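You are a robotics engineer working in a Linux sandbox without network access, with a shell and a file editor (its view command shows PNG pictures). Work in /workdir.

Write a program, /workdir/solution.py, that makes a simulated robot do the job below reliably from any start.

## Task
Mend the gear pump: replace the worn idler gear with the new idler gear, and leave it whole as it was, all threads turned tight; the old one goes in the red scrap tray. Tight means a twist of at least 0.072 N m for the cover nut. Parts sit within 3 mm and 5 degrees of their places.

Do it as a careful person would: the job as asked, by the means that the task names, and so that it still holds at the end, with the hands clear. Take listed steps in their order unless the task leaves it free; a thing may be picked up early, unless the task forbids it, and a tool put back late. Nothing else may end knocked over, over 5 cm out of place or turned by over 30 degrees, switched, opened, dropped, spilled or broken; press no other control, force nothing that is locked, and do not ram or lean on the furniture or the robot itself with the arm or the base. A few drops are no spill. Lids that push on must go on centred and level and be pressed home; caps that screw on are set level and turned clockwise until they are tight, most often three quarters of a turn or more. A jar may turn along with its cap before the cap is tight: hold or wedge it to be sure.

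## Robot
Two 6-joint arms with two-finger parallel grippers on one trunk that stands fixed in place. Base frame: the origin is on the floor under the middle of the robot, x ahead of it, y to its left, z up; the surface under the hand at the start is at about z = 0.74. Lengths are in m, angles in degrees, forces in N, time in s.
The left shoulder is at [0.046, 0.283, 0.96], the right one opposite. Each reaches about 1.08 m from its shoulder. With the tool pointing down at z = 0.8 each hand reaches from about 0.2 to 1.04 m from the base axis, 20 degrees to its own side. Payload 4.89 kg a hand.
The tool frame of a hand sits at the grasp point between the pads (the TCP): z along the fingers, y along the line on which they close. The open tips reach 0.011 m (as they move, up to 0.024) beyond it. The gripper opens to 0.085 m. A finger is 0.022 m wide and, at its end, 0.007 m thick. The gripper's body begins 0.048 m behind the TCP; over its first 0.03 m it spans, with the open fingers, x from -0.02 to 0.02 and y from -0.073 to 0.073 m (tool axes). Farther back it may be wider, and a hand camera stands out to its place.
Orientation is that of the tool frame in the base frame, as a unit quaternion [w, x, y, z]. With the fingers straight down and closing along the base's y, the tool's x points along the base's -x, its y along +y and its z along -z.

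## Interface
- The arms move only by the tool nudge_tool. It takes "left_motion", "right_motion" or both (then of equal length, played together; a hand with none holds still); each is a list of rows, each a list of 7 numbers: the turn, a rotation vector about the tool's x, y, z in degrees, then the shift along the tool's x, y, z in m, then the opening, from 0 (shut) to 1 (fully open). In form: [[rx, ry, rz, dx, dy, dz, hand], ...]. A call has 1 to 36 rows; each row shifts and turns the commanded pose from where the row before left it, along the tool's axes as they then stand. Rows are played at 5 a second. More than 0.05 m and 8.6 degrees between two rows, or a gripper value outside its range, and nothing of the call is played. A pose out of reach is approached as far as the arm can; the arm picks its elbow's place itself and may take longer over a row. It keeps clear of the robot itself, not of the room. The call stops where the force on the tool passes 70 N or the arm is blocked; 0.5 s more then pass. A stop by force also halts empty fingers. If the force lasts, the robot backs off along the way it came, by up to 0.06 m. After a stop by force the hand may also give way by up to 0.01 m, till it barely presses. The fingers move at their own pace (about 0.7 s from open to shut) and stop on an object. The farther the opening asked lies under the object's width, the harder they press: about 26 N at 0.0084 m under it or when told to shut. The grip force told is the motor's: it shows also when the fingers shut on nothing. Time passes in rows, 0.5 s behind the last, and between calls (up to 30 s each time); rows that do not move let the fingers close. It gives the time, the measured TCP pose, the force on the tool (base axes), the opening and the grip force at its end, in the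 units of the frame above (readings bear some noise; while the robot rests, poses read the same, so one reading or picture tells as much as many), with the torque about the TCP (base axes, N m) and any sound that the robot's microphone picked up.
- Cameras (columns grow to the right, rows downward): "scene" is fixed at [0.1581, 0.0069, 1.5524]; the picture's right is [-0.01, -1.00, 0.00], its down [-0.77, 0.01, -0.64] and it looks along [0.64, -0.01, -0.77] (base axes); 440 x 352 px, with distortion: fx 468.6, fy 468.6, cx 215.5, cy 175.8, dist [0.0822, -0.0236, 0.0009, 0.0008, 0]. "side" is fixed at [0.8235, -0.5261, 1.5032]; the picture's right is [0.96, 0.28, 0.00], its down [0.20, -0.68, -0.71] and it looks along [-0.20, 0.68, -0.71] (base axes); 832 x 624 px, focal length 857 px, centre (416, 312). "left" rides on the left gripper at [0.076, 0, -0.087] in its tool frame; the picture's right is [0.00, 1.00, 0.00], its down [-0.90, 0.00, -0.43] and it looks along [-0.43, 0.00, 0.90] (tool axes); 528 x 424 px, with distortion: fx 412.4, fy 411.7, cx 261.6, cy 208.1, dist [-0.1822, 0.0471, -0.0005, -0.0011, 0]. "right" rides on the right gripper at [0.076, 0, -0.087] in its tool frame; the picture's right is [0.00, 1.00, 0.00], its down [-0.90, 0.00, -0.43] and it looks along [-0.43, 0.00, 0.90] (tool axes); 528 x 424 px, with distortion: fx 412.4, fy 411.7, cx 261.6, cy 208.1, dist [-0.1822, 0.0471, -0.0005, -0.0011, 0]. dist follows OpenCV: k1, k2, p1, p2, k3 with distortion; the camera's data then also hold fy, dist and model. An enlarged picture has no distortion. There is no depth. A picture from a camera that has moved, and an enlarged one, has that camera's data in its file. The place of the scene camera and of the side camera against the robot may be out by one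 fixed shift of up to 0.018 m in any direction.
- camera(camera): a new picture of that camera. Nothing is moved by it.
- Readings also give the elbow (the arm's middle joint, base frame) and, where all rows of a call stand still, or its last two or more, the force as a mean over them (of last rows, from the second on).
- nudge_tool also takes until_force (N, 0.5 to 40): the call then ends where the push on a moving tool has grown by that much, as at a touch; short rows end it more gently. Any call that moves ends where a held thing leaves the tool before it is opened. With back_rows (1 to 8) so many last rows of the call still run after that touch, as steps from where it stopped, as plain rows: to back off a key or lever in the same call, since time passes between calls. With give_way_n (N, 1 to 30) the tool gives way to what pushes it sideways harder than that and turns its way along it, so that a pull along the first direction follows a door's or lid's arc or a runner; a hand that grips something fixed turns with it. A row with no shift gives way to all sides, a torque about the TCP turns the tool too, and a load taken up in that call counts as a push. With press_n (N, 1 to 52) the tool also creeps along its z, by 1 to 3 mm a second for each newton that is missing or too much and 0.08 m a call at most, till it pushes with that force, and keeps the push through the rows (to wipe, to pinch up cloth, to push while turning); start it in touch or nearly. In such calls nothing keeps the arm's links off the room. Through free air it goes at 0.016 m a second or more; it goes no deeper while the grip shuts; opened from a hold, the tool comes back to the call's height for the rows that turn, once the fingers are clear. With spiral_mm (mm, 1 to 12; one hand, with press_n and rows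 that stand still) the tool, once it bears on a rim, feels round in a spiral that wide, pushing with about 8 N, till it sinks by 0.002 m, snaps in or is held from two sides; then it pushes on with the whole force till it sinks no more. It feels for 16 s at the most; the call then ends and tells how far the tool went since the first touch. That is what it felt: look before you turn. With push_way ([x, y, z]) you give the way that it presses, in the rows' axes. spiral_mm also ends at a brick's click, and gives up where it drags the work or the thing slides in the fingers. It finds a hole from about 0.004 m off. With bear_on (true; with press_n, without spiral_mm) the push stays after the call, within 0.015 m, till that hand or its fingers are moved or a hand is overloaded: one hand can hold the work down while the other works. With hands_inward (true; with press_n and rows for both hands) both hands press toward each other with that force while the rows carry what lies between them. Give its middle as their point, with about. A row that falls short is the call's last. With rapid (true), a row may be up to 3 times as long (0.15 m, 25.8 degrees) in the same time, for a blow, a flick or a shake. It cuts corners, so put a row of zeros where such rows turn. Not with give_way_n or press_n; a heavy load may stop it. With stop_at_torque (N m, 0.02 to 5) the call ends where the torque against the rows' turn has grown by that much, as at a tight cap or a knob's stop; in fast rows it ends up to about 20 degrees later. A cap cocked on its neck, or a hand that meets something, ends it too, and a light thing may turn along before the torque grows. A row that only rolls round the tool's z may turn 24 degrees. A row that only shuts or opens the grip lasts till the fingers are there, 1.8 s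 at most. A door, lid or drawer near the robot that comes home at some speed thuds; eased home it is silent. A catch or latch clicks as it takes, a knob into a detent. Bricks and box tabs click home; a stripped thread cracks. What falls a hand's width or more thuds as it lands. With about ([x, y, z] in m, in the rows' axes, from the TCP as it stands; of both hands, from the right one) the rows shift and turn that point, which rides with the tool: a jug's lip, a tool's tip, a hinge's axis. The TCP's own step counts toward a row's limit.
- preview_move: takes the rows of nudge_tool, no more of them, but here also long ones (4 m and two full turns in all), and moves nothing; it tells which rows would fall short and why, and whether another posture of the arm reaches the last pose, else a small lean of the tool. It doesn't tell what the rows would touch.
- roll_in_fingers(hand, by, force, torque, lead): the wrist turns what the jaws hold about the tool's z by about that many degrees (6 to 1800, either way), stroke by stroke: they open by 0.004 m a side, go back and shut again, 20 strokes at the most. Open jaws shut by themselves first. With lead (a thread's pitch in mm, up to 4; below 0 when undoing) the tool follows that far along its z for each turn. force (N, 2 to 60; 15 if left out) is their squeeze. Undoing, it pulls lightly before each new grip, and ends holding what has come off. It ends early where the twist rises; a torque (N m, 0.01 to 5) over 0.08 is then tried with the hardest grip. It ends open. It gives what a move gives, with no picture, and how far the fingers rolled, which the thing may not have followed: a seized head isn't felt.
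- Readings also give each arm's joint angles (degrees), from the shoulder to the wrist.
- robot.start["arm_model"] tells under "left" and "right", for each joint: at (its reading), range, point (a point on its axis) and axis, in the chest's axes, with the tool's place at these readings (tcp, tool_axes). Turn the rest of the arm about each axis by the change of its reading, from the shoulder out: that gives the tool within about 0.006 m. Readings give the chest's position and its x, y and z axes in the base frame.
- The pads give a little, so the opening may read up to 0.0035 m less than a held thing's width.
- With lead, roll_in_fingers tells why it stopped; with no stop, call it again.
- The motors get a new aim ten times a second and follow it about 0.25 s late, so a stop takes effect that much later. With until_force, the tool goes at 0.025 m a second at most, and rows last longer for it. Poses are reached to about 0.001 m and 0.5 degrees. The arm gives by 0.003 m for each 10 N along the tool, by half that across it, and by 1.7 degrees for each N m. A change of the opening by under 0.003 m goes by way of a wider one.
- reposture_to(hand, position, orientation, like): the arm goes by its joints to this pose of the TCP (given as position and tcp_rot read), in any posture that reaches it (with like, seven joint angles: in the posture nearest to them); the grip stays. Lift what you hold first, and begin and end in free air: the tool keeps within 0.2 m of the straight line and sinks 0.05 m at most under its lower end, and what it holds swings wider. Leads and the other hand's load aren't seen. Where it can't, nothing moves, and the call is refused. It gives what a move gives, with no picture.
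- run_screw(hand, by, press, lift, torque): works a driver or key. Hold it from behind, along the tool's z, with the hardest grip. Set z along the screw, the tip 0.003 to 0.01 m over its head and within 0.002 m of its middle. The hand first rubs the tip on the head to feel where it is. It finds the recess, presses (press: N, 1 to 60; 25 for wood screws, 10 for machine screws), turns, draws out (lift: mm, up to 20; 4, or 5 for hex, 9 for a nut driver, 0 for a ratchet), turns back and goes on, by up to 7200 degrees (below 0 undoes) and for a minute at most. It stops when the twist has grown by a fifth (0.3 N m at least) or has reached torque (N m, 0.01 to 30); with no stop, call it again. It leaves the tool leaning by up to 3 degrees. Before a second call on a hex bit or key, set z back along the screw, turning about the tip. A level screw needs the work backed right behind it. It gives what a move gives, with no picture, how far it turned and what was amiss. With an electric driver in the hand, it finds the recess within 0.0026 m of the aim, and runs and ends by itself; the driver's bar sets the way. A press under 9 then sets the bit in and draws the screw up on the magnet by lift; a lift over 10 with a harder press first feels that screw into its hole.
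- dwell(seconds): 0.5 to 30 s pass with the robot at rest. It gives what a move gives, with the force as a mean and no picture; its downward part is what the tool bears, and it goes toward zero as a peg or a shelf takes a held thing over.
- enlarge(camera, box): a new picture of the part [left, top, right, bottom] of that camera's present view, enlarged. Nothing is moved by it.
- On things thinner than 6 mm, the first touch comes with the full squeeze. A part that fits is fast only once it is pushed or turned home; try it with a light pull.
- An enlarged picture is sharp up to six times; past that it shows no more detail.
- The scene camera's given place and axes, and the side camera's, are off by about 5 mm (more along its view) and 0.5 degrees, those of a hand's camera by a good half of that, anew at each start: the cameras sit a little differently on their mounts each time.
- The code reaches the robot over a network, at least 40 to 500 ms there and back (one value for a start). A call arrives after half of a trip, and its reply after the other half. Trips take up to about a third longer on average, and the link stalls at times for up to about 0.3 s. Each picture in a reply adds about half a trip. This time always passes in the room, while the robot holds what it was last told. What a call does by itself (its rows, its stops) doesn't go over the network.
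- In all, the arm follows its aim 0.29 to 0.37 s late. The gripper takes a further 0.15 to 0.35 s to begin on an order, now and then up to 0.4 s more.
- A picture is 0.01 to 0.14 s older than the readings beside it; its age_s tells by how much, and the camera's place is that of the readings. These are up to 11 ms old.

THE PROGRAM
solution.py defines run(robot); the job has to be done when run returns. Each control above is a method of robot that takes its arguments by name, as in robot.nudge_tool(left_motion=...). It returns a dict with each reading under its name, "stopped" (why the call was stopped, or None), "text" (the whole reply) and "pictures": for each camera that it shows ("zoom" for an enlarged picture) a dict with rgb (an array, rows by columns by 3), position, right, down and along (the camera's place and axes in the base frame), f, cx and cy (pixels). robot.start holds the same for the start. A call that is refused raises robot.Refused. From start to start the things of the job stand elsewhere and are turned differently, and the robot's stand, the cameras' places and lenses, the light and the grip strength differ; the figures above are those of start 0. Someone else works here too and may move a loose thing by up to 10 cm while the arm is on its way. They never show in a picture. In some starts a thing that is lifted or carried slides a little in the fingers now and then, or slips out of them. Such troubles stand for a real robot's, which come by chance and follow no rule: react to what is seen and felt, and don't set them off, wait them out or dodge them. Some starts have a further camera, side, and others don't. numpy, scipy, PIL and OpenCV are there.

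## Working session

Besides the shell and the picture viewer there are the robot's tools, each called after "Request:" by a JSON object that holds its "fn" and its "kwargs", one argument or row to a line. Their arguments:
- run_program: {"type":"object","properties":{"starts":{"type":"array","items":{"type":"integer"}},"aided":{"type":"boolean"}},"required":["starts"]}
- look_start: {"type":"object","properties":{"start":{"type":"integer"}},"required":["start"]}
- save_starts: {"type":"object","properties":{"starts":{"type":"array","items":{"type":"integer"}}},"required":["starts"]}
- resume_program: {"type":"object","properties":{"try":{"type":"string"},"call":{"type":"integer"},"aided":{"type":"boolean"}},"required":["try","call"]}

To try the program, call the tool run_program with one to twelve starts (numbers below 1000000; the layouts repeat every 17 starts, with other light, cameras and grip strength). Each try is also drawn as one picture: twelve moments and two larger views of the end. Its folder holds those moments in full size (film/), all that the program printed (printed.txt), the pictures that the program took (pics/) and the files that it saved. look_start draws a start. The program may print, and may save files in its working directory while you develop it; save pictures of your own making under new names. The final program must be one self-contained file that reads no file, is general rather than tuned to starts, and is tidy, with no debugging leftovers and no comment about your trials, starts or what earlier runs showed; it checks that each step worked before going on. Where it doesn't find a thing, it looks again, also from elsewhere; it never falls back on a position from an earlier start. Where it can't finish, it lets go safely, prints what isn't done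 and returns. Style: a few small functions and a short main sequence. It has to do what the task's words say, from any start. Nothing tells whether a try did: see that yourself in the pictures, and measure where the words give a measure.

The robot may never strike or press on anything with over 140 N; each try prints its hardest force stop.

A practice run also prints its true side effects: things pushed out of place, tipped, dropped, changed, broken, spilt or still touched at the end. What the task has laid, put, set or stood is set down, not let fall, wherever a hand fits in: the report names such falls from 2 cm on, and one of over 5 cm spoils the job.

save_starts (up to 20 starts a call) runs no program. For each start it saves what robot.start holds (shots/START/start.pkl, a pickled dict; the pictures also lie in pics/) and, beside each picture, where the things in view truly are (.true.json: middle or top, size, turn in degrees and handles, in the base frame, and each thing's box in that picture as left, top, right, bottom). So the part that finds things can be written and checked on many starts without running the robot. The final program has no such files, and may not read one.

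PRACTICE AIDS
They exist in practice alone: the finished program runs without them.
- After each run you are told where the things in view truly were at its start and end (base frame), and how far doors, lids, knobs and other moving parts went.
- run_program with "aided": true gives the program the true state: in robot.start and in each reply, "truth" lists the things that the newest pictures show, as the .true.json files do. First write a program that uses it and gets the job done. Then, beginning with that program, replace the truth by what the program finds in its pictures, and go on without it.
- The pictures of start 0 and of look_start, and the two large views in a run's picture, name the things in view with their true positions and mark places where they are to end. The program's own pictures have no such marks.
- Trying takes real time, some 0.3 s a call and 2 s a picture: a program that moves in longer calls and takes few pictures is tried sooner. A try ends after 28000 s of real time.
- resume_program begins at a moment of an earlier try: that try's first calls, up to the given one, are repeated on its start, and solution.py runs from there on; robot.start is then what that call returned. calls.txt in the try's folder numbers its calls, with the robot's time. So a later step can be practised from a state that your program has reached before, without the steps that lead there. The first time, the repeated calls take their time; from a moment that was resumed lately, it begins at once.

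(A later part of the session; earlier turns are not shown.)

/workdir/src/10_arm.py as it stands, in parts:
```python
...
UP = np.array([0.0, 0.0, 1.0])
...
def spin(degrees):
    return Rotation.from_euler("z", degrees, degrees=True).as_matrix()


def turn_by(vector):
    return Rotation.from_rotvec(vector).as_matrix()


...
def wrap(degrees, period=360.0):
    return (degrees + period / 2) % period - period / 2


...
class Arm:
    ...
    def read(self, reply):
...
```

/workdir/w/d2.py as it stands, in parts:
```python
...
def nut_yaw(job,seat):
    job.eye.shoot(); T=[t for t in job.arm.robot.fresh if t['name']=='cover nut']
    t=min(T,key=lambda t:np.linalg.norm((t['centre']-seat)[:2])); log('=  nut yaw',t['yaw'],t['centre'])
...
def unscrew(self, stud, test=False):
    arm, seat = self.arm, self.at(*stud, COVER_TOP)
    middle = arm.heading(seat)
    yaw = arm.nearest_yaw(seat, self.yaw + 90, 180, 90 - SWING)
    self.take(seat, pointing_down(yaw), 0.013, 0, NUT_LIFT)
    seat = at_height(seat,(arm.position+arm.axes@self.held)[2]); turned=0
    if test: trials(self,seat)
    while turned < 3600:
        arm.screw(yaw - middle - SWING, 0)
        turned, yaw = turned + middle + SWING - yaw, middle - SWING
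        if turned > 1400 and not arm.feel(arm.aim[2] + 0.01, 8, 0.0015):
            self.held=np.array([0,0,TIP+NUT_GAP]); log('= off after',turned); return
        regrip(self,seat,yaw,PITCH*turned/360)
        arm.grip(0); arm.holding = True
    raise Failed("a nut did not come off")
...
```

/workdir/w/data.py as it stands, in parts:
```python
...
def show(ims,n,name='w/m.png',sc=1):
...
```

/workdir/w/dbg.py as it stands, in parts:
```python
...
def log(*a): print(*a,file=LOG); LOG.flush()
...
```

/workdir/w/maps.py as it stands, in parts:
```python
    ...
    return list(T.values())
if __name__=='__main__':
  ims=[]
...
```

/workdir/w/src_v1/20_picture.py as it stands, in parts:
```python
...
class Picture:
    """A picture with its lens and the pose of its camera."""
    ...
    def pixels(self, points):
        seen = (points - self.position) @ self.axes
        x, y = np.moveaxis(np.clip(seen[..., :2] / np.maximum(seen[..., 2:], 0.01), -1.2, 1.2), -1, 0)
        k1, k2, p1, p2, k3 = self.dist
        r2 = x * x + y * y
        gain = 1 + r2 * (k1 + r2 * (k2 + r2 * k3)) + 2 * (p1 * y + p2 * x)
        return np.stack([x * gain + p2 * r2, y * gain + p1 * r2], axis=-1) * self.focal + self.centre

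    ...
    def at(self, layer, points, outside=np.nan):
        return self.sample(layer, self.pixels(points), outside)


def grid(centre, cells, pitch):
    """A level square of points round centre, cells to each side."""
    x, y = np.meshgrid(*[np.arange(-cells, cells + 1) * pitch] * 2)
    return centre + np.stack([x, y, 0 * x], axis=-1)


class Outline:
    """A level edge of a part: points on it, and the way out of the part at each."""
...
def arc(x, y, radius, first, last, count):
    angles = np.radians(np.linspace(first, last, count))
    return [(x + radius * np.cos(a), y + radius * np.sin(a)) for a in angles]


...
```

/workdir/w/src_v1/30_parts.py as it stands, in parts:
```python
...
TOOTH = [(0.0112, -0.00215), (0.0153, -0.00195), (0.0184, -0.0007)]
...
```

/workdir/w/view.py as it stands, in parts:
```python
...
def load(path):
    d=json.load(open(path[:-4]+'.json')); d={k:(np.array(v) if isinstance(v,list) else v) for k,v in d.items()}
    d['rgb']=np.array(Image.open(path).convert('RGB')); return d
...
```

```bash
cd /workdir; for d in runs/016_start*; do echo == $d; grep "^= \(dropped\|landed\|real\|off\|moved\)" $d/log.txt | sed 's/array//; s/= //; s/np.float64//; s/  */ /g; s/dropped/\ndr/; s/cover nut/nut/; s/off after/off/' | tr '\n' ' ' | sed 's/off /\n off /g; s/dr \(pump\|worn\|new\)/\n dr \1/g' | cut -c1-150; echo; done
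```

```text
== runs/016_start0

 off 1923.6409713852056  dr nut [-13.9 125.9 39.8] landed (([-14.4, 125.5, 10.5]), 0, (0.6)) 
 off 1927.4193721510355  dr nut [-72.7 -37.4 116.8] landed (([-34.1, -49.9, 18.5]), 0, (40.5)) 
 off 1921.494084847758  dr nut [ 39.1 -30.1 115.9] landed (([ 39.4, -30. , 102.5]), 0, (0.3)) 
 off 1929.1896752721022  dr nut [-39.3 30.7 117.1] landed (([-40.5, 30. , 102.5]), 0, (1.4))  
 dr pump cover [167.2 -38.3 114.7] landed (([126.4, -29.3, 9.5]), 0, (41.8))  
 dr worn idler gear [-100. 19.4 116.5] landed (([16.1, 0.4, 88.5]), 79, (117.7))  
 dr new idler gear [ 14.8 -0.4 114.8] landed (([95.3, -2.5, 26.5]), 88, (80.5)) 

== runs/016_start11

 off 2064.2370213274166  dr nut [-99.3 100. 75.1] landed (([-98.4, 100. , 10.4]), 0, (0.9)) 
 off 2061.747513216394  dr nut [-38.5 -30.8 116.3] landed (([-40.1, -29.9, 102.4]), 0, (1.8)) 
 off 2058.8425088346676  dr nut [ 39.5 -64.4 116.3] landed (([ 39.9, -29.7, 102.4]), 0, (34.7)) 
 off 2067.84718096296  dr nut [-113. 27.3 78.8] landed (([-113.2, 26.9, 10.4]), 0, (0.5)) 

== runs/016_start12

 off 2050.218333077476  dr nut [125.5 27.9 68.8] landed (([124.8, 27.3, 10.1]), 0, (0.9)) 
 off 2045.1153330351078  dr nut [ -38. -101.7 93.4] landed (([-131.1, -96.8, 10.1]), 0, (93.2)) 
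 off 2044.4235837804827  dr nut [122.1 -32.7 117.5] landed (([113.9, -32.7, 10.1]), 0, (8.3)) 
 off 2051.8277680504425  dr nut [-144.2 159.2 15.2] landed (([-144.2, 159.2, 10.1]), 0, (0.0))  
 dr pump cover [-44.9 132.5 13.7] landed (([-43.2, 133.2, 9.1]), 0, (1.8))  
 dr worn idler gear [-168.2 17.7 29.1] landed (([-167.2, 17.2, 30.1]), 0, (1.1))  
 dr new idler gear [ 13.9 2.9 122.1] landed (([15.8, 4.2, 89.1]), 124, (2.4)) 

== runs/016_start13

 off 2059.5766849946453  dr nut [117.9 98.5 115.4] landed (([121.1, 101.8, 9.7]), 0, (4.7)) 
 off 2056.1583894634637  dr nut [-117.1 -41.9 116.6] landed (([-40.1, -29.9, 101.7]), 0, (78.0)) 
 off 2053.9675134331355  dr nut [ 38.7 -29.3 116.2] landed (([ 39.9, -30. , 101.7]), 0, (1.5)) 
 off 2062.5838758053987  dr nut [-112.6 20.8 115.5] landed (([-98. , 23.2, 9.7]), 0, (14.8)) 

== runs/016_start14

 off 2055.004608768629  dr nut [251.8 -28.7 116.6] landed (([254.9, -27.7, 10. ]), 0, (3.3)) 
 off 2050.723994603462  dr nut [ -41.1 -100.3 19.8] landed (([ -43. , -100.9, 10. ]), 0, (2.0)) 
 off 2049.2644998959886  dr nut [ 39.5 -30.1 116.5] landed (([ 39.9, -29.9, 102. ]), 0, (0.4)) 
 off 2057.3515710863458  dr nut [ -80.9 -103.2 117. ] landed (([-95.1, -20.9, 7. ]), 97, (83.5))  
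 dr pump cover [155. -39.5 54.6] landed (([155.9, -36.8, 9. ]), 0, (2.9))  
 dr worn idler gear [-167.8 -16.8 69.1] landed (([-134.1, 10. , 21. ]), 90, (43.1))  
 dr new idler gear [ 48.2 13.3 116.5] landed (([179.9, 72.2, 55. ]), 90, (144.3)) 

== runs/016_start17

 off 1923.7049169978643  dr nut [ 39.8 29.8 116.2] landed (([ 40. , 30.2, 102.4]), 0, (0.4)) 
 off 1927.4920080757415  dr nut [-110.6 -42.8 42.5] landed (([-110.5, -42.9, 10.4]), 0, (0.1)) 
 off 1921.5624311612983  dr nut [ 40.6 -101.8 29.5] landed (([ 40.2, -102.8, 10.4]), 0, (1.0)) 
 off 1929.2569898168058  dr nut [-59.5 92.1 32.5] landed (([-61.2, 91.6, 10.4]), 0, (1.8))  
 dr pump cover [164.1 -39.5 13.7] landed (([163.9, -39.6, 9.4]), 0, (0.3))  
 dr worn idler gear [-140. 24.5 116.2] landed (([-278.7, -101.1, 17.4]), 90, (187.1))  
 dr new idler gear [ 15. -1. 116.3] landed (([211.1, 40.3, 22.4]), 44, (200.4)) 

== runs/016_start25

 off 1926.502808926613  dr nut [138.3 12.1 117.1] landed (([112.7, 17. , 7.3]), 97, (26.0)) 
 off 1930.1213420993154  dr nut [-39.5 -29.4 116.1] landed (([-40. , -29.5, 102.3]), 0, (0.6)) 
 off 1924.8059915227002  dr nut [ 50.9 -102.4 54.3] landed (([ 51.1, -102.5, 10.3]), 0, (0.2)) 
 off 1931.5032999771558  dr nut [-39.9 29.5 115.8] landed (([-40. , 29.9, 102.3]), 0, (0.4))  
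 dr pump cover [ -82.6 -116.3 117.3] landed (([-72.7, -98.8, 9.3]), 0, (20.1))  
 dr worn idler gear [-201.2 -27.7 86.2] landed (([-235.9, 1.1, 21.3]), 90, (45.1))  
 dr new idler gear [ 16.1 0.8 117.6] landed (([13. , 2.2, 84.3]), 41, (3.4)) 

== runs/016_start3

 off 2056.4156916872594  dr nut [115.3 54.5 45.1] landed (([115.8, 55.2, 9.8]), 0, (0.9)) 
 off 2051.9294672907913  dr nut [-108.5 91.1 117.6] landed (([-108.2, 26. , 6.8]), 97, (65.1)) 
 off 2050.15029014008  dr nut [ 32.2 -100.9 62.2] landed (([ 35. , -98.9, 9.8]), 0, (3.5)) 
 off 2059.2679760651977  dr nut [-38.6 -99.1 36.8] landed (([-39. , -98.9, 9.8]), 0, (0.5))  
 dr pump cover [155.8 -33.4 78.5] landed (([155.9, -32.7, 8.8]), 0, (0.7))  
 dr worn idler gear [-159.4 -32.5 76.1] landed (([-159.1, -32.1, 29.8]), 0, (0.6))  
 dr new idler gear [ 14.9 2.1 140.3] landed (([237.9, -47.7, 18.8]), 90, (228.5)) 

== runs/016_start4

 off 1923.529143687893  dr nut [115.4 52.3 115.9] landed (([89.4, 25.8, 7.2]), 97, (37.2)) 
 off 1927.2931735508835  dr nut [-121.4 -71. 115.8] landed (([-90.2, 11.9, 10.2]), 0, (88.6)) 
 off 1921.3741458966617  dr nut [115.9 105. 18.6] landed (([116.4, 104.9, 10.2]), 0, (0.5)) 
 off 1929.073098889258  dr nut [-36.6 127.5 67.4] landed (([-37. , 127.1, 10.2]), 0, (0.6))  
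 dr pump cover [161.2 -42.1 83.2] landed (([160.7, -41.5, 9.2]), 0, (0.8))  
 dr worn idler gear [-156.9 49.4 70. ] landed (([-125.4, 95.4, 25.2]), 132, (55.8))  
 dr new idler gear [ 16.3 0.1 124.7] landed (([17.9, 1.1, 85.2]), 29, (2.0)) 

== runs/016_start5

 off 2066.2589988271484  dr nut [112.8 -31.9 42.2] landed (([113. , -32.7, 10.2]), 0, (0.8)) 
 off 2063.9247354600448  dr nut [-111.8 -32.8 115.6] landed (([-160. , 148.2, 7.2]), 97, (187.4)) 
 off 2060.4352710367048  dr nut [ 43.9 -100.9 38.9] landed (([ 47. , -100.8, 10.2]), 0, (3.1)) 
 off 2070.5610139177325  dr nut [-107.2 23.5 45.2] landed (([-107. , 24.2, 10.2]), 0, (0.8))  
 dr pump cover [159.9 56.5 70.2] landed (([161. , 53.3, 9.2]), 0, (3.4))  
 dr worn idler gear [-199.7 -0.7 115.3] landed (([-220. , 51.2, 21.2]), 90, (55.7))  
 dr new idler gear [ 15.7 -0.5 121.6] landed (([18. , 1.2, 85.2]), 25, (2.8)) 

== runs/016_start7

 off 1921.8476685362614  dr nut [ 39.6 29.9 115.7] landed (([ 40.1, 30.5, 102.2]), 0, (0.7)) 
 off 1925.6694548150956  dr nut [-40.9 -29.2 116.3] landed (([-39.8, -29.6, 102.2]), 0, (1.1)) 
 off 2099.4009824404507  dr nut [ 37.3 -98.8 68.1] landed (([ 39.3, -98.9, 10.2]), 0, (2.0)) 
 off 1927.7063605527405  dr nut [-163.2 118.9 19. ] landed (([-162.8, 118.9, 10.2]), 0, (0.4)) 

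== runs/016_start9

 off 2051.120105036999  dr nut [126.1 31.6 117.4] landed (([115.9, 30.9, 10.6]), 0, (10.1)) 
 off 2045.6141897422012  dr nut [-116. -51.6 116.9] landed (([-128.1, -54.8, 10.6]), 0, (12.6)) 
 off 2044.7835660212477  dr nut [123.3 -26.4 55.7] landed (([ 93.9, -10. , 7.6]), 97, (33.6)) 
 off 2053.0685085818445  dr nut [107.8 84.7 65.8] landed (([107. , 84.9, 10.6]), 0, (0.8))  
 dr pump cover [-51.6 124.8 115.4] landed (([-73. , 99.1, 9.6]), 0, (33.5))  
 dr worn idler gear [-150.2 39.2 114.4] landed (([-122. , 46.2, 17.6]), 90, (29.0))  
 dr new idler gear [ 43.7 25.2 116. ] landed (([413.9, -29.3, 19.6]), 90, (374.2)) 
```

```bash
cd /workdir; for d in runs/016_start*; do python3 - $d <<'E'
import sys,re,numpy as np
L=open(sys.argv[1]+'/log.txt').read().replace('np.float64','').split('\n')
y=[float(l.split()[3]) for l in L if l.startswith('=  nut yaw')]
t=[l for l in L if l.startswith('=  tighten')][0]; a,b=t[11:].split('static'); a=eval(a); b=eval(b)
lo={k:eval([l for l in L if l.startswith('=  loosen '+k)][0].split(k)[1]) for k in('original','mine','rolled')}
g=re.search(r'g=(\S+)',L[[i for i,l in enumerate(L) if l.startswith('= took')][0]-1])[1]
print(sys.argv[1][-7:],'grip',g,'stop',y[2]-y[0],'mine',y[3]-y[0],'rolled',y[6]-y[0],'T',[x[1] for x in a],'w',a[-1][2],'loosen',{k:round(np.mean([x[1] for x in v[:2]]),2) for k,v in lo.items()})
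E
done
cat > w/drops.py <<'E'
import sys; sys.path.insert(0,'w')
from data import *
import json,os
exec(open('src/10_arm.py').read()+open('src/20_picture.py').read()+open('src/30_parts.py').read())
def pictures(d):
    S=pickle.load(open(d+'/shots.pkl','rb')); fs=sorted([f for f in glob.glob(d+'/pics/*.png') if not os.path.basename(f).startswith('000')],key=lambda f:int(os.path.basename(f).split('_')[0]))
    assert len(fs)==len(S['shots']),(len(fs),len(S['shots']))
    def get(k):
        j=json.load(open(fs[k][:-3]+'json')); j['rgb']=np.array(Image.open(fs[k]).convert('RGB')); p=Picture(j); p.position,p.axes=S['shots'][k]['position'],S['shots'][k]['axes']; p.truth=S['shots'][k]['truth']; return p
    return S,get
def drops(word,runs='016'):
    for d in sorted(glob.glob(f'runs/{runs}_start*')):
        S,get=pictures(d)
        for D in pickle.load(open(d+'/drops.pkl','rb')):
            if word in D['name']: yield d,S,get,D
def crop(p,P,h=0.05,n=200):
    u=p.pixels(np.array(P)); r=h*412/np.linalg.norm(P-p.position)
    M=np.array([[2*r/n,0,u[0]-r],[0,2*r/n,u[1]-r]]); return cv2.warpAffine(p.rgb,M,(n,n),flags=cv2.INTER_CUBIC|cv2.WARP_INVERSE_MAP).clip(0,255)
E
python3 - <<'E'
exec(open('w/drops.py').read())
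ims=[]
for d,S,get,D in drops('gear'):
    ims+=[crop(get(D['first']+k),np.array(D['truth']['centre']),0.05,210) for k in (2,3)]
show(ims,6)
E
```

```text
_start0 grip 25.7 stop -3.0 mine -7.0 rolled -3.0 T [0.11, 0.1, 0.13, 0.23] w 13.2 loosen {'original': np.float64(-0.08), 'mine': np.float64(-0.15), 'rolled': np.float64(-0.08)}
start11 grip 39.0 stop -1.0 mine -7.0 rolled -2.0 T [0.04, 0.11, 0.2, 0.2] w 13.2 loosen {'original': np.float64(-0.05), 'mine': np.float64(-0.12), 'rolled': np.float64(-0.09)}
start12 grip 37.5 stop -4.0 mine -7.0 rolled -6.0 T [0.14, 0.16, 0.22] w 13.3 loosen {'original': np.float64(-0.08), 'mine': np.float64(-0.11), 'rolled': np.float64(-0.14)}
start13 grip 40.8 stop -1.0 mine -9.0 rolled -3.0 T [0.13, 0.13, 0.15, 0.15, 0.21] w 13.2 loosen {'original': np.float64(-0.07), 'mine': np.float64(-0.16), 'rolled': np.float64(-0.08)}
start14 grip 36.8 stop -1.0 mine -10.0 rolled -3.0 T [0.12, 0.15, 0.13, 0.2, 0.13, 0.23] w 12.9 loosen {'original': np.float64(-0.06), 'mine': np.float64(-0.16), 'rolled': np.float64(-0.05)}
start17 grip 20.8 stop -3.0 mine -7.0 rolled -5.0 T [0.03, 0.16, 0.15, 0.21] w 13.1 loosen {'original': np.float64(-0.06), 'mine': np.float64(-0.15), 'rolled': np.float64(-0.11)}
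start25 grip 42.1 stop -2.0 mine -6.0 rolled -5.0 T [0.06, 0.16, 0.19] w 13.4 loosen {'original': np.float64(-0.06), 'mine': np.float64(-0.12), 'rolled': np.float64(-0.14)}
_start3 grip 21.2 stop -4.0 mine -7.0 rolled -6.0 T [0.09, 0.15, 0.18, 0.17] w 13.2 loosen {'original': np.float64(-0.08), 'mine': np.float64(-0.15), 'rolled': np.float64(-0.1)}
_start4 grip 25.6 stop -2.0 mine -3.0 rolled -7.0 T [0.18, 0.2] w 13.4 loosen {'original': np.float64(-0.08), 'mine': np.float64(-0.12), 'rolled': np.float64(-0.16)}
_start5 grip 35.4 stop -2.0 mine -8.0 rolled -3.0 T [0.15, 0.09, 0.22, 0.2] w 13.3 loosen {'original': np.float64(-0.07), 'mine': np.float64(-0.15), 'rolled': np.float64(-0.12)}
_start7 grip 30.1 stop -1.0 mine -9.0 rolled -5.0 T [0.06, 0.15, 0.17, 0.16, 0.22] w 13.1 loosen {'original': np.float64(-0.06), 'mine': np.float64(-0.14), 'rolled': np.float64(-0.09)}
_start9 grip 37.7 stop -1.0 mine -7.0 rolled -2.0 T [0.07, 0.14, 0.13, 0.23] w 13.4 loosen {'original': np.float64(-0.06), 'mine': np.float64(-0.13), 'rolled': np.float64(-0.08)}
```

View /workdir/w/m.png

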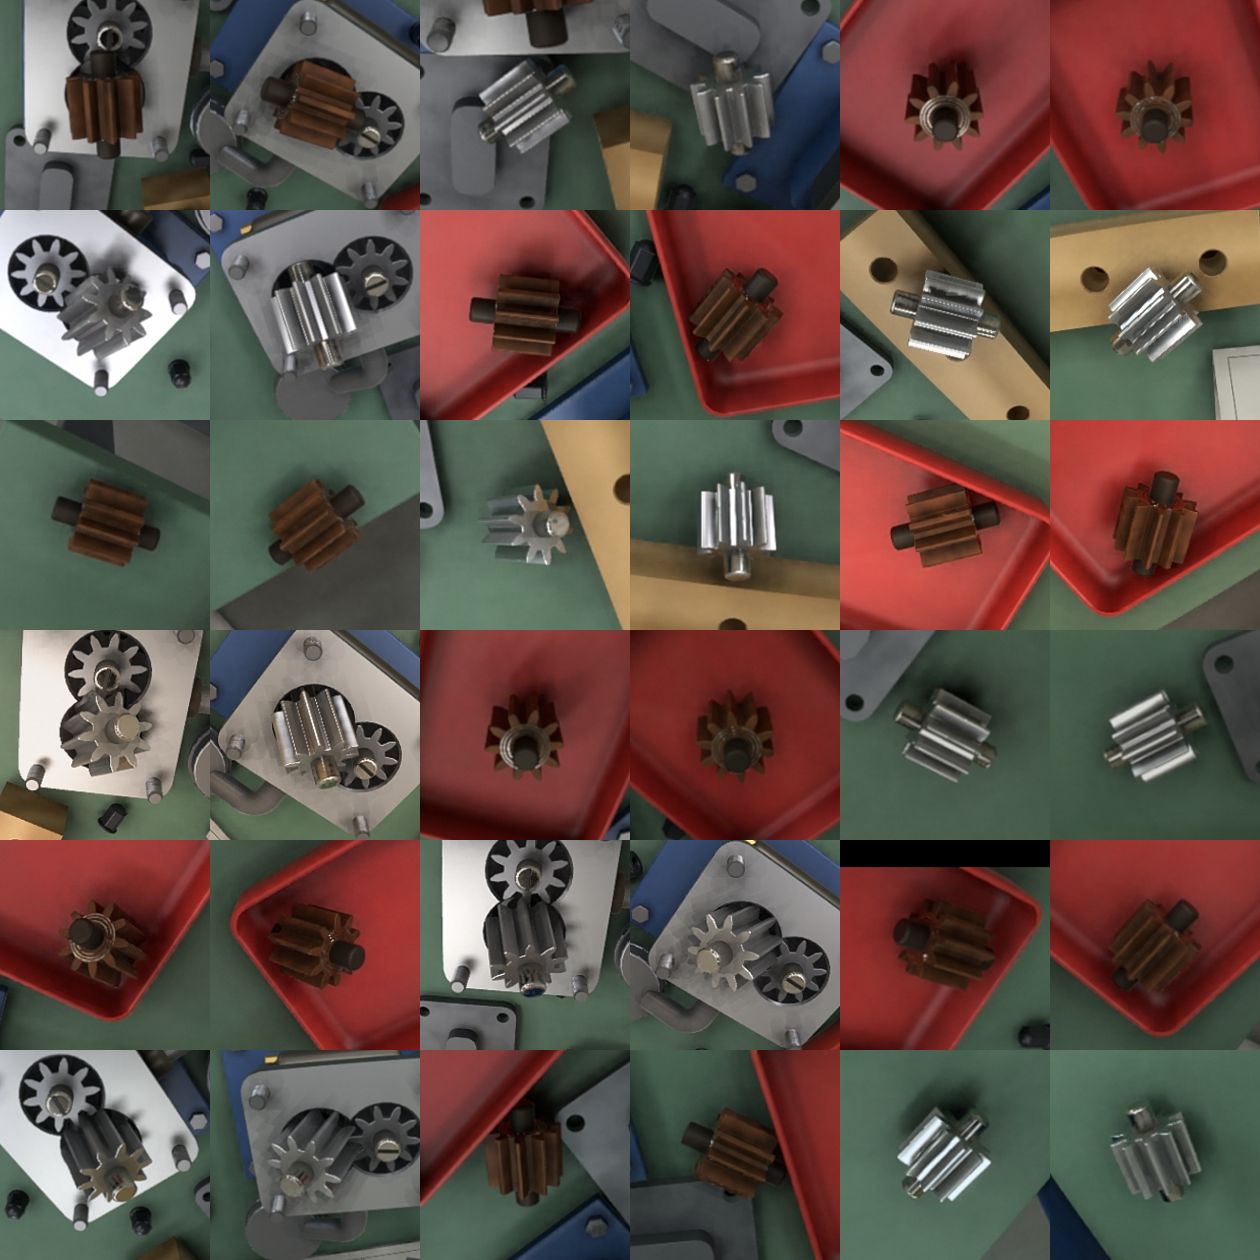

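```bash
cd /workdir; cat > w/g3.py <<'E'
exec(open('w/drops.py').read())
import time
def edge_field(image):
    """The direction across the edge at each pixel, doubled so that both sides count alike."""
    image = cv2.GaussianBlur(np.log(image + 10), (0, 0), 0.8)
    slope = np.nan_to_num((np.gradient(image, axis=1) + 1j * np.gradient(image, axis=0)) ** 2)
    field = slope.sum(axis=2) / (np.abs(slope).sum(axis=2) + 0.002)
    return np.dstack([field.real, field.imag]).astype(np.float32)
def correlate(field, offsets, ways, size):
    cells = np.round(offsets).astype(int) + size
    template = np.zeros((2 * size + 1, 2 * size + 1, 2), np.float32)
    np.add.at(template, (cells[:, 1], cells[:, 0]), np.c_[ways.real, ways.imag])
    return cv2.matchTemplate(field, template, cv2.TM_CCORR)
STAR=[spin(36 * k)[:2, :2] @ point for k in range(10) for point in TOOTH]
def gear_edges(toward):
    """The edges of a gear that are seen from a direction, as points and steps along them."""
    side = np.cross(UP, toward)[:2] / np.hypot(*toward[:2]) * 0.006
    rails = [(x, y, z) for x, y in arc(0, 0, 0.0184, 0, 324, 10) for z in np.arange(-0.013, 0.014, 0.002)]
    rails += [(*(way * side), z) for way in (-1, 1) for z in np.arange(-0.025, 0.026, 0.002) if abs(z) > 0.014]
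    points = np.vstack([rails, RINGS[0]])
    steps = np.vstack([np.tile(0.002 * UP, (len(rails), 1)), RINGS[1]])
    x, y, z = (points + np.arange(0.003, 0.05, 0.003)[:, None, None] * toward).T
    radius, angle = np.hypot(x, y), np.radians(wrap(np.degrees(np.arctan2(y, x)), 36))
    body = (abs(z) < 0.014) & ((radius < 0.011) | (radius < 0.018) & (radius * abs(angle) < 0.002))
    seen = ~(body | (abs(z) < 0.026) & (radius < 0.0055)).any(axis=1)
    return points[seen], steps[seen]
R_=[Outline(c,z,spacing=0.002) for c,zs in((STAR,(-0.014,0.014)),(arc(0,0,0.006,0,340,18),(-0.026,0.026))) for z in zs]
RINGS=np.vstack([o.points for o in R_]),np.vstack([np.cross(UP,o.normals)*0.002 for o in R_])
def search_gear(pictures, around, reach=0.036, pitch=0.001):
    places = np.array([grid(around + z * UP, 24, 0.0015) for z in np.arange(-0.03, 0.031, 0.0015)]).reshape(-1, 3)
    views = []
    for picture in pictures:
        toward = picture.position - around; d=np.linalg.norm(toward); toward/=d
        right = np.cross(picture.axes[:, 1], toward); right/=np.linalg.norm(right); plane=np.array([right,np.cross(toward,right)])
        cells = grid(np.zeros(3), 90, pitch)[..., :2]
        field = edge_field(picture.at(picture.rgb, around + cells @ plane))
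        flat = (places - around) @ plane.T * (d / (d - (places - around) @ toward))[:, None]
        column, row = np.clip(np.round(flat / pitch).astype(int) + 60, 0, 120).T
        views.append((field, plane, toward, row*121+column,d))
    best = (-1,)
    for tilt in range(0, 91, TS):
        for heading in np.linspace(0, 360, 1 + int(360/TS * np.sin(np.radians(tilt))), endpoint=False):
            for phase in PH:
                axes = spin(heading) @ turn_by([0, np.radians(tilt), 0]) @ spin(phase)
                score = 0
                for field, plane, toward, index,d in views:
                    points, steps = gear_edges(toward @ axes)
                    points=points @ axes.T
                    ways = (steps @ axes.T @ plane.T) @ [1j, -1]
                    scores=correlate(field, points @ plane.T / pitch*(d/(d-points@toward))[:,None], ways**2 / (abs(ways) + 1e-9) / abs(ways).sum(), 30)
                    score = score + cv2.dilate(scores,np.ones((2,2))).ravel()[index] / len(views)
                best = max(best, (score.max(), tuple(places[score.argmax()]), tilt, heading, phase))
    return best
TS=15; PH=(0,12,24)
if __name__=='__main__':
  ims=[]; rng=np.random.default_rng(1)
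  for d,S,get,D in drops('gear'):
    P=[get(D['first']+k) for k in (2,3)]; T=np.array(D['truth']['centre']); t0=time.time()
    s,place,tilt,heading,phase=search_gear(P,T+rng.uniform(-0.012,0.012,3))
    s2=search_gear(P,T+[0.06*np.cos(len(ims)),0.06*np.sin(len(ims)),0],)[0]
    print(d[-7:],D['name'][:4],round(float(s),2),'err',((place-T)*1000).round(1),'tilt',tilt,D['truth']['tilt'],round(heading),'beside',round(float(s2),2),round(time.time()-t0,1),flush=True)
    axes = spin(heading) @ turn_by([0, np.radians(tilt), 0]) @ spin(phase)
    for p in P:
        im=crop(p,T,0.05,210).astype(np.uint8).copy(); u=p.pixels(T); r=0.05*412/np.linalg.norm(T-p.position)
        v=p.position-T; pts,_=gear_edges(v/np.linalg.norm(v)@axes)
        for q in (p.pixels(place+pts@axes.T)-u+r)/(2*r)*210: cv2.circle(im,(int(q[0]),int(q[1])),1,(0,255,255),-1)
        ims.append(im)
  show(ims,6)
E
python3 w/g3.py
```

```text
_start0 worn 0.36 err [0.3 0.3 2. ] tilt 90 79 144 beside 0.27 3.5
_start0 new  0.47 err [ 0.3 -0.  -0.3] tilt 90 88 259 beside 0.24 3.6
start12 worn 0.5 err [-1.1 -0.7  1.2] tilt 0 0 0 beside 0.29 3.5
start12 new  0.35 err [-0.8 -1.4  2.4] tilt 60 124 86 beside 0.24 3.5
start14 worn 0.57 err [-1.1 -0.6  1.3] tilt 90 90 43 beside 0.26 3.5
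start14 new  0.57 err [ 0.4  0.2 -0.8] tilt 90 90 29 beside 0.29 3.5
start17 worn 0.54 err [ 0.4  0.3 -1.5] tilt 90 90 230 beside 0.32 3.5
start17 new  0.38 err [-2.3 -3.4  5.5] tilt 60 44 69 beside 0.18 3.5
start25 worn 0.51 err [ 0.6 -0.6  1. ] tilt 90 90 86 beside 0.25 3.5
start25 new  0.33 err [ 0.6 -0.6  2.3] tilt 45 41 106 beside 0.26 3.5
_start3 worn 0.47 err [ 0.4 -0.2 -1.5] tilt 0 0 0 beside 0.22 3.4
_start3 new  0.45 err [-0.9 -0.3  1. ] tilt 90 90 187 beside 0.2 3.5
_start4 worn 0.41 err [ 1.  -0.8  0.5] tilt 45 132 191 beside 0.3 3.4
_start4 new  0.37 err [-0.   1.9 -3.5] tilt 30 29 330 beside 0.25 3.4
_start5 worn 0.37 err [ 0.7  1.7 -3.8] tilt 90 90 259 beside 0.26 3.5
_start5 new  0.31 err [-2.8  1.8 -1.4] tilt 30 25 0 beside 0.23 3.5
_start9 worn 0.36 err [ 0.6 -1.3  1.4] tilt 90 90 144 beside 0.23 3.5
_start9 new  0.39 err [-0.6  0.1  1.3] tilt 75 90 255 beside 0.22 3.5
```

View /workdir/w/m.png

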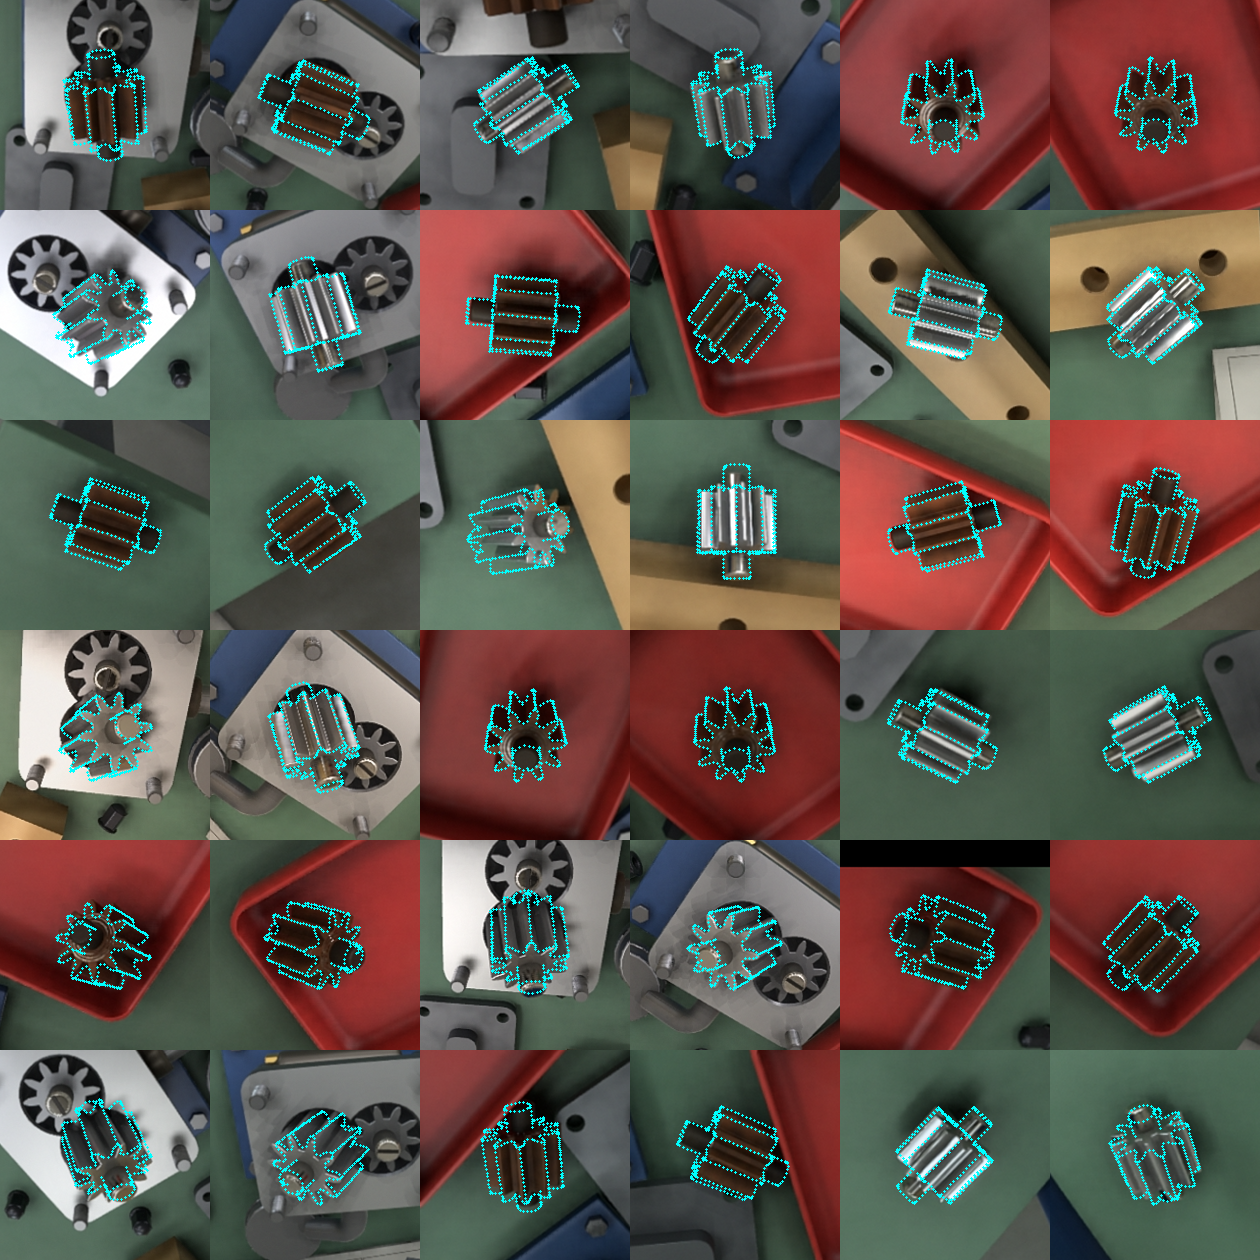

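```bash
cd /workdir && ls . src w runs | head -150 && cat src/10_arm.py
```

```text
.:
pics
runs
shots
solution.py
src
start0
w

runs:
002_start1
003_start1
004_start1
005_start1
006_start2
007_start2
008_start2
009_start2
010_start2
011_start2
012_start27
013_start17
013_start18
013_start19
013_start20
013_start21
013_start22
013_start23
013_start24
013_start25
013_start26
013_start28
013_start29
014_start0
014_start10
014_start17
014_start2
014_start20
014_start24
014_start25
014_start28
014_start29
014_start32
014_start6
014_start8
015_start6
016_start0
016_start11
016_start12
016_start13
016_start14
016_start17
016_start25
016_start3
016_start4
016_start5
016_start7
016_start9

src:
10_arm.py
20_picture.py
30_parts.py
40_job.py

w:
c1.py
d1.py
d2.py
data.py
dbg.py
drops.py
e1.py
e2.py
e3.py
e4.py
e5.py
e6.py
e7.py
e8.py
e9.py
g3.py
lib0.py
m.png
maps.py
model.py
mont.py
mounts.pkl
r1.py
raw.py
scenes.png
src_v1
t_bench.py
t_cal.py
t_cal2.py
t_fit.py
t_nut.py
t_rough.py
t_spot.py
t_x.py
view.py
"""Mend the gear pump: nuts and cover off, idler gear swapped, cover and nuts on again."""
import cv2
import numpy as np
from scipy import ndimage
from scipy.optimize import least_squares
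from scipy.spatial.transform import Rotation

UP = np.array([0.0, 0.0, 1.0])
FULL_OPENING = 0.085
TIP = 0.0238  # how far the nearly shut fingertips reach beyond the TCP
PITCH = 0.00125


class Failed(Exception):
    """A step that could not be done."""


class Dropped(Failed):
    """A part has slipped out of the fingers."""


def spin(degrees):
    return Rotation.from_euler("z", degrees, degrees=True).as_matrix()


def turn_by(vector):
    return Rotation.from_rotvec(vector).as_matrix()


def turn_of(matrix):
    return Rotation.from_matrix(matrix).as_rotvec()


def wrap(degrees, period=360.0):
    return (degrees + period / 2) % period - period / 2


def at_height(point, z):
    return np.array([point[0], point[1], z])


def pointing_down(yaw, lean=(0.0, 0.0, 0.0)):
    """Tool axes with the fingers down and the camera behind the direction yaw."""
    return turn_by(lean) @ spin(yaw) @ np.diag([-1.0, 1.0, -1.0])


def yaw_and_lean(axes):
    hinge = np.cross(-UP, axes[:, 2])
    lean = hinge / max(np.linalg.norm(hinge), 1e-12) * np.arccos(np.clip(-axes[2, 2], -1, 1))
    level = turn_by(-lean) @ axes
    return np.degrees(np.arctan2(-level[1, 0], -level[0, 0])), lean


class Arm:
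    """One arm: its readings, the pose last commanded, and straight moves."""

    def __init__(self, robot, side):
        self.robot, self.side = robot, side
        self.read(robot.start)
        self.aim, self.aim_axes, self.opening = self.position, self.axes, 1.0
        self.holding = False
        model = robot.start["arm_model"][side]
        joints = np.array(model["point"]) + robot.start["chest position"]
        tcp = np.array(model["tcp"]) + robot.start["chest position"]
        across = np.array(model["axis"][1])
        links = np.diff(joints[[1, 3, 4]], axis=0)
        self.shoulder = joints[0]
        self.offset = (tcp - joints[0]) @ across
        self.span = np.linalg.norm(links - np.outer(links @ across, across), axis=1).sum()
        self.hand_length = (tcp - joints[5]) @ self.axes[:, 2]
        self.wrist_length = np.linalg.norm(np.cross(tcp - joints[5], self.axes[:, 2]))

    def read(self, reply):
        def get(name):
            return reply[f"{self.side}_{name}"]

        self.position = np.array(get("position"))
        self.axes = Rotation.from_quat(np.roll(get("tcp_rot"), -1)).as_matrix()
        self.width = get("gripper_width")
        self.force = np.array(reply.get(f"{self.side}_mean force", get("wrist_force")))
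        self.twist = get("ft_torque")[2]
        self.stopped = reply["stopped"]

    def heading(self, point):
        """The yaw at which the last joint is in the middle of its range."""
        x, y = (point - self.shoulder)[:2]
        return np.degrees(np.arctan2(y, x) - np.arcsin(np.clip(self.offset / np.hypot(x, y), -1, 1)))

    def nearest_yaw(self, point, yaw, period, wanted=0.0):
        """Of the yaws alike by period, the one nearest to heading + wanted."""
        middle = self.heading(point) + wanted
        return middle + wrap(yaw - middle, period)

    def reaches(self, point, axes):
        wrist = point - axes[:, 2] * self.hand_length
        out = spin(self.heading(wrist))[:, 0]
        link = np.cross(axes[:, 2], np.cross(UP, out))
        way = wrist - link / np.linalg.norm(link) * self.wrist_length - self.shoulder
        return 0.25 < np.hypot(way @ out, way[2]) < self.span - 0.012

    def lean(self, point, degrees):
        """A lean that brings the wrist nearer to the shoulder."""
        return -np.radians(degrees) * spin(self.heading(point))[:, 1]

    def play(self, rows, **options):
        """Play rows of [turn, shift, opening]; tells whether they all ran."""
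        rows = [[float(value) for value in row] for row in rows]
        for first in range(0, len(rows), 36):
            part = rows[first:first + 36]
            self.read(self.robot.nudge_tool(**{f"{self.side}_motion": part}, **options))
            if self.stopped or "press_n" in options:
                self.aim = self.position
                if "press_n" in options or np.abs(np.array(part)[:, :3]).max() > 0.3:
                    self.aim_axes = self.axes
            else:
                for row in part:
                    self.aim = self.aim + self.aim_axes @ row[3:6]
                    self.aim_axes = self.aim_axes @ turn_by(np.radians(row[:3]))
            if self.holding and (self.width < 0.006 or "left the tool" in (self.stopped or "")):
                self.holding = False
                raise Dropped("a part slipped out of the fingers")
            if self.stopped:
                return False
        return True

    def rows_to(self, point, axes, step):
        def unwound(place, tool):
            yaw, lean = yaw_and_lean(tool)
            return self.nearest_yaw(place - tool[:, 2] * self.hand_length, yaw, 360), lean

        (yaw0, lean0), (yaw1, lean1) = unwound(self.aim, self.aim_axes), unwound(point, axes)
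        count = int(max(np.linalg.norm(point - self.aim) / step, np.linalg.norm(lean1 - lean0) / 0.09)) + 1
        roll = yaw1 - yaw0 - np.clip(yaw1 - yaw0, -6 * count, 6 * count)
        rolls = [[0, 0, -roll / (abs(roll) // 23 + 1), 0, 0, 0, self.opening]] * int(abs(roll) // 23 + 1)
        # Rolling toward the middle of the joint's range comes first, away from it last.
        roll_first = abs(yaw0 - self.heading(self.aim)) > abs(yaw1 - self.heading(point))
        yaw0, yaw1 = (yaw0 + roll, yaw1) if roll_first else (yaw0, yaw1 - roll)
        tools = [pointing_down(yaw, lean) for yaw, lean in
                 zip(np.linspace(yaw0, yaw1, count + 1), np.linspace(lean0, lean1, count + 1))]
        rows = [[*np.degrees(turn_of(a.T @ b)), *(a.T @ (point - self.aim) / count), self.opening]
                for a, b in zip(tools, tools[1:])]
        return rows if abs(roll) < 1e-6 else rolls + rows if roll_first else rows + rolls

    def still(self, count=1):
        return [[0, 0, 0, 0, 0, 0, self.opening]] * count

    def open_to(self, width):
        """The row, if one is needed, that brings the fingers to a width."""
        if width is None or abs(width / FULL_OPENING - self.opening) < 1e-6:
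            return []
        self.opening = width / FULL_OPENING
        return self.still()

    def move(self, point, axes=None, width=None, step=0.04):
        """A straight move through free air; what it misses by corrects the next one."""
        point, axes = np.asarray(point, float), self.aim_axes if axes is None else axes
        if not self.play(self.open_to(width) + self.rows_to(point, axes, step) + self.still(2)):
            raise Failed(f"the arm was {self.stopped}")
        miss = self.position - self.aim
        self.aim = self.aim + miss * (0.5 if np.linalg.norm(miss) < 0.002 else 0.85)
        self.aim_axes = turn_by(0.4 * turn_of(self.axes @ self.aim_axes.T)) @ self.aim_axes

    def settle(self, point, axes=None, width=None, tip=np.zeros(3)):
        """Move, and correct until a point that rides with the tool is as near as the joints allow."""
        axes = self.aim_axes if axes is None else axes
        for _ in range(4):
            self.move(point - axes @ tip, axes, width)
            miss = self.position + self.axes @ tip - point
            if np.hypot(*self.force[:2]) > 6:
                raise Failed("something is in the hand's way")
            if np.hypot(*miss[:2]) < 0.0006 and abs(miss[2]) < 0.0015:
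                return
        if np.linalg.norm(miss) > 0.003:
            raise Failed("a place was out of reach")

    def rise(self, z, width=None, step=0.04):
        if self.aim[2] < z - 0.003:
            self.move(at_height(self.aim, z), width=width, step=step)

    def feel(self, z, force, step=0.001):
        """Go straight up or down to height z; tells whether something stopped the tool."""
        return not self.play(self.rows_to(at_height(self.aim, z), self.aim_axes, step), until_force=force)

    def press(self, force, rows, **options):
        """Play rows while the tool creeps straight down till it pushes with a force."""
        self.play(rows, press_n=force, push_way=(-self.aim_axes[2]).tolist(), **options)

    def grip(self, width):
        self.play(self.open_to(width))

    def screw(self, degrees, width, step=24, **options):
        """Grip and turn along the thread, clockwise for degrees over 0; tells whether all of it ran."""
        count = int(np.ceil(abs(degrees) / step))
        shut = self.open_to(width)
        row = [0, 0, degrees / count, 0, 0, PITCH * degrees / 360 / count, self.opening]
        return self.play(shut + [row] * count, **options)
```

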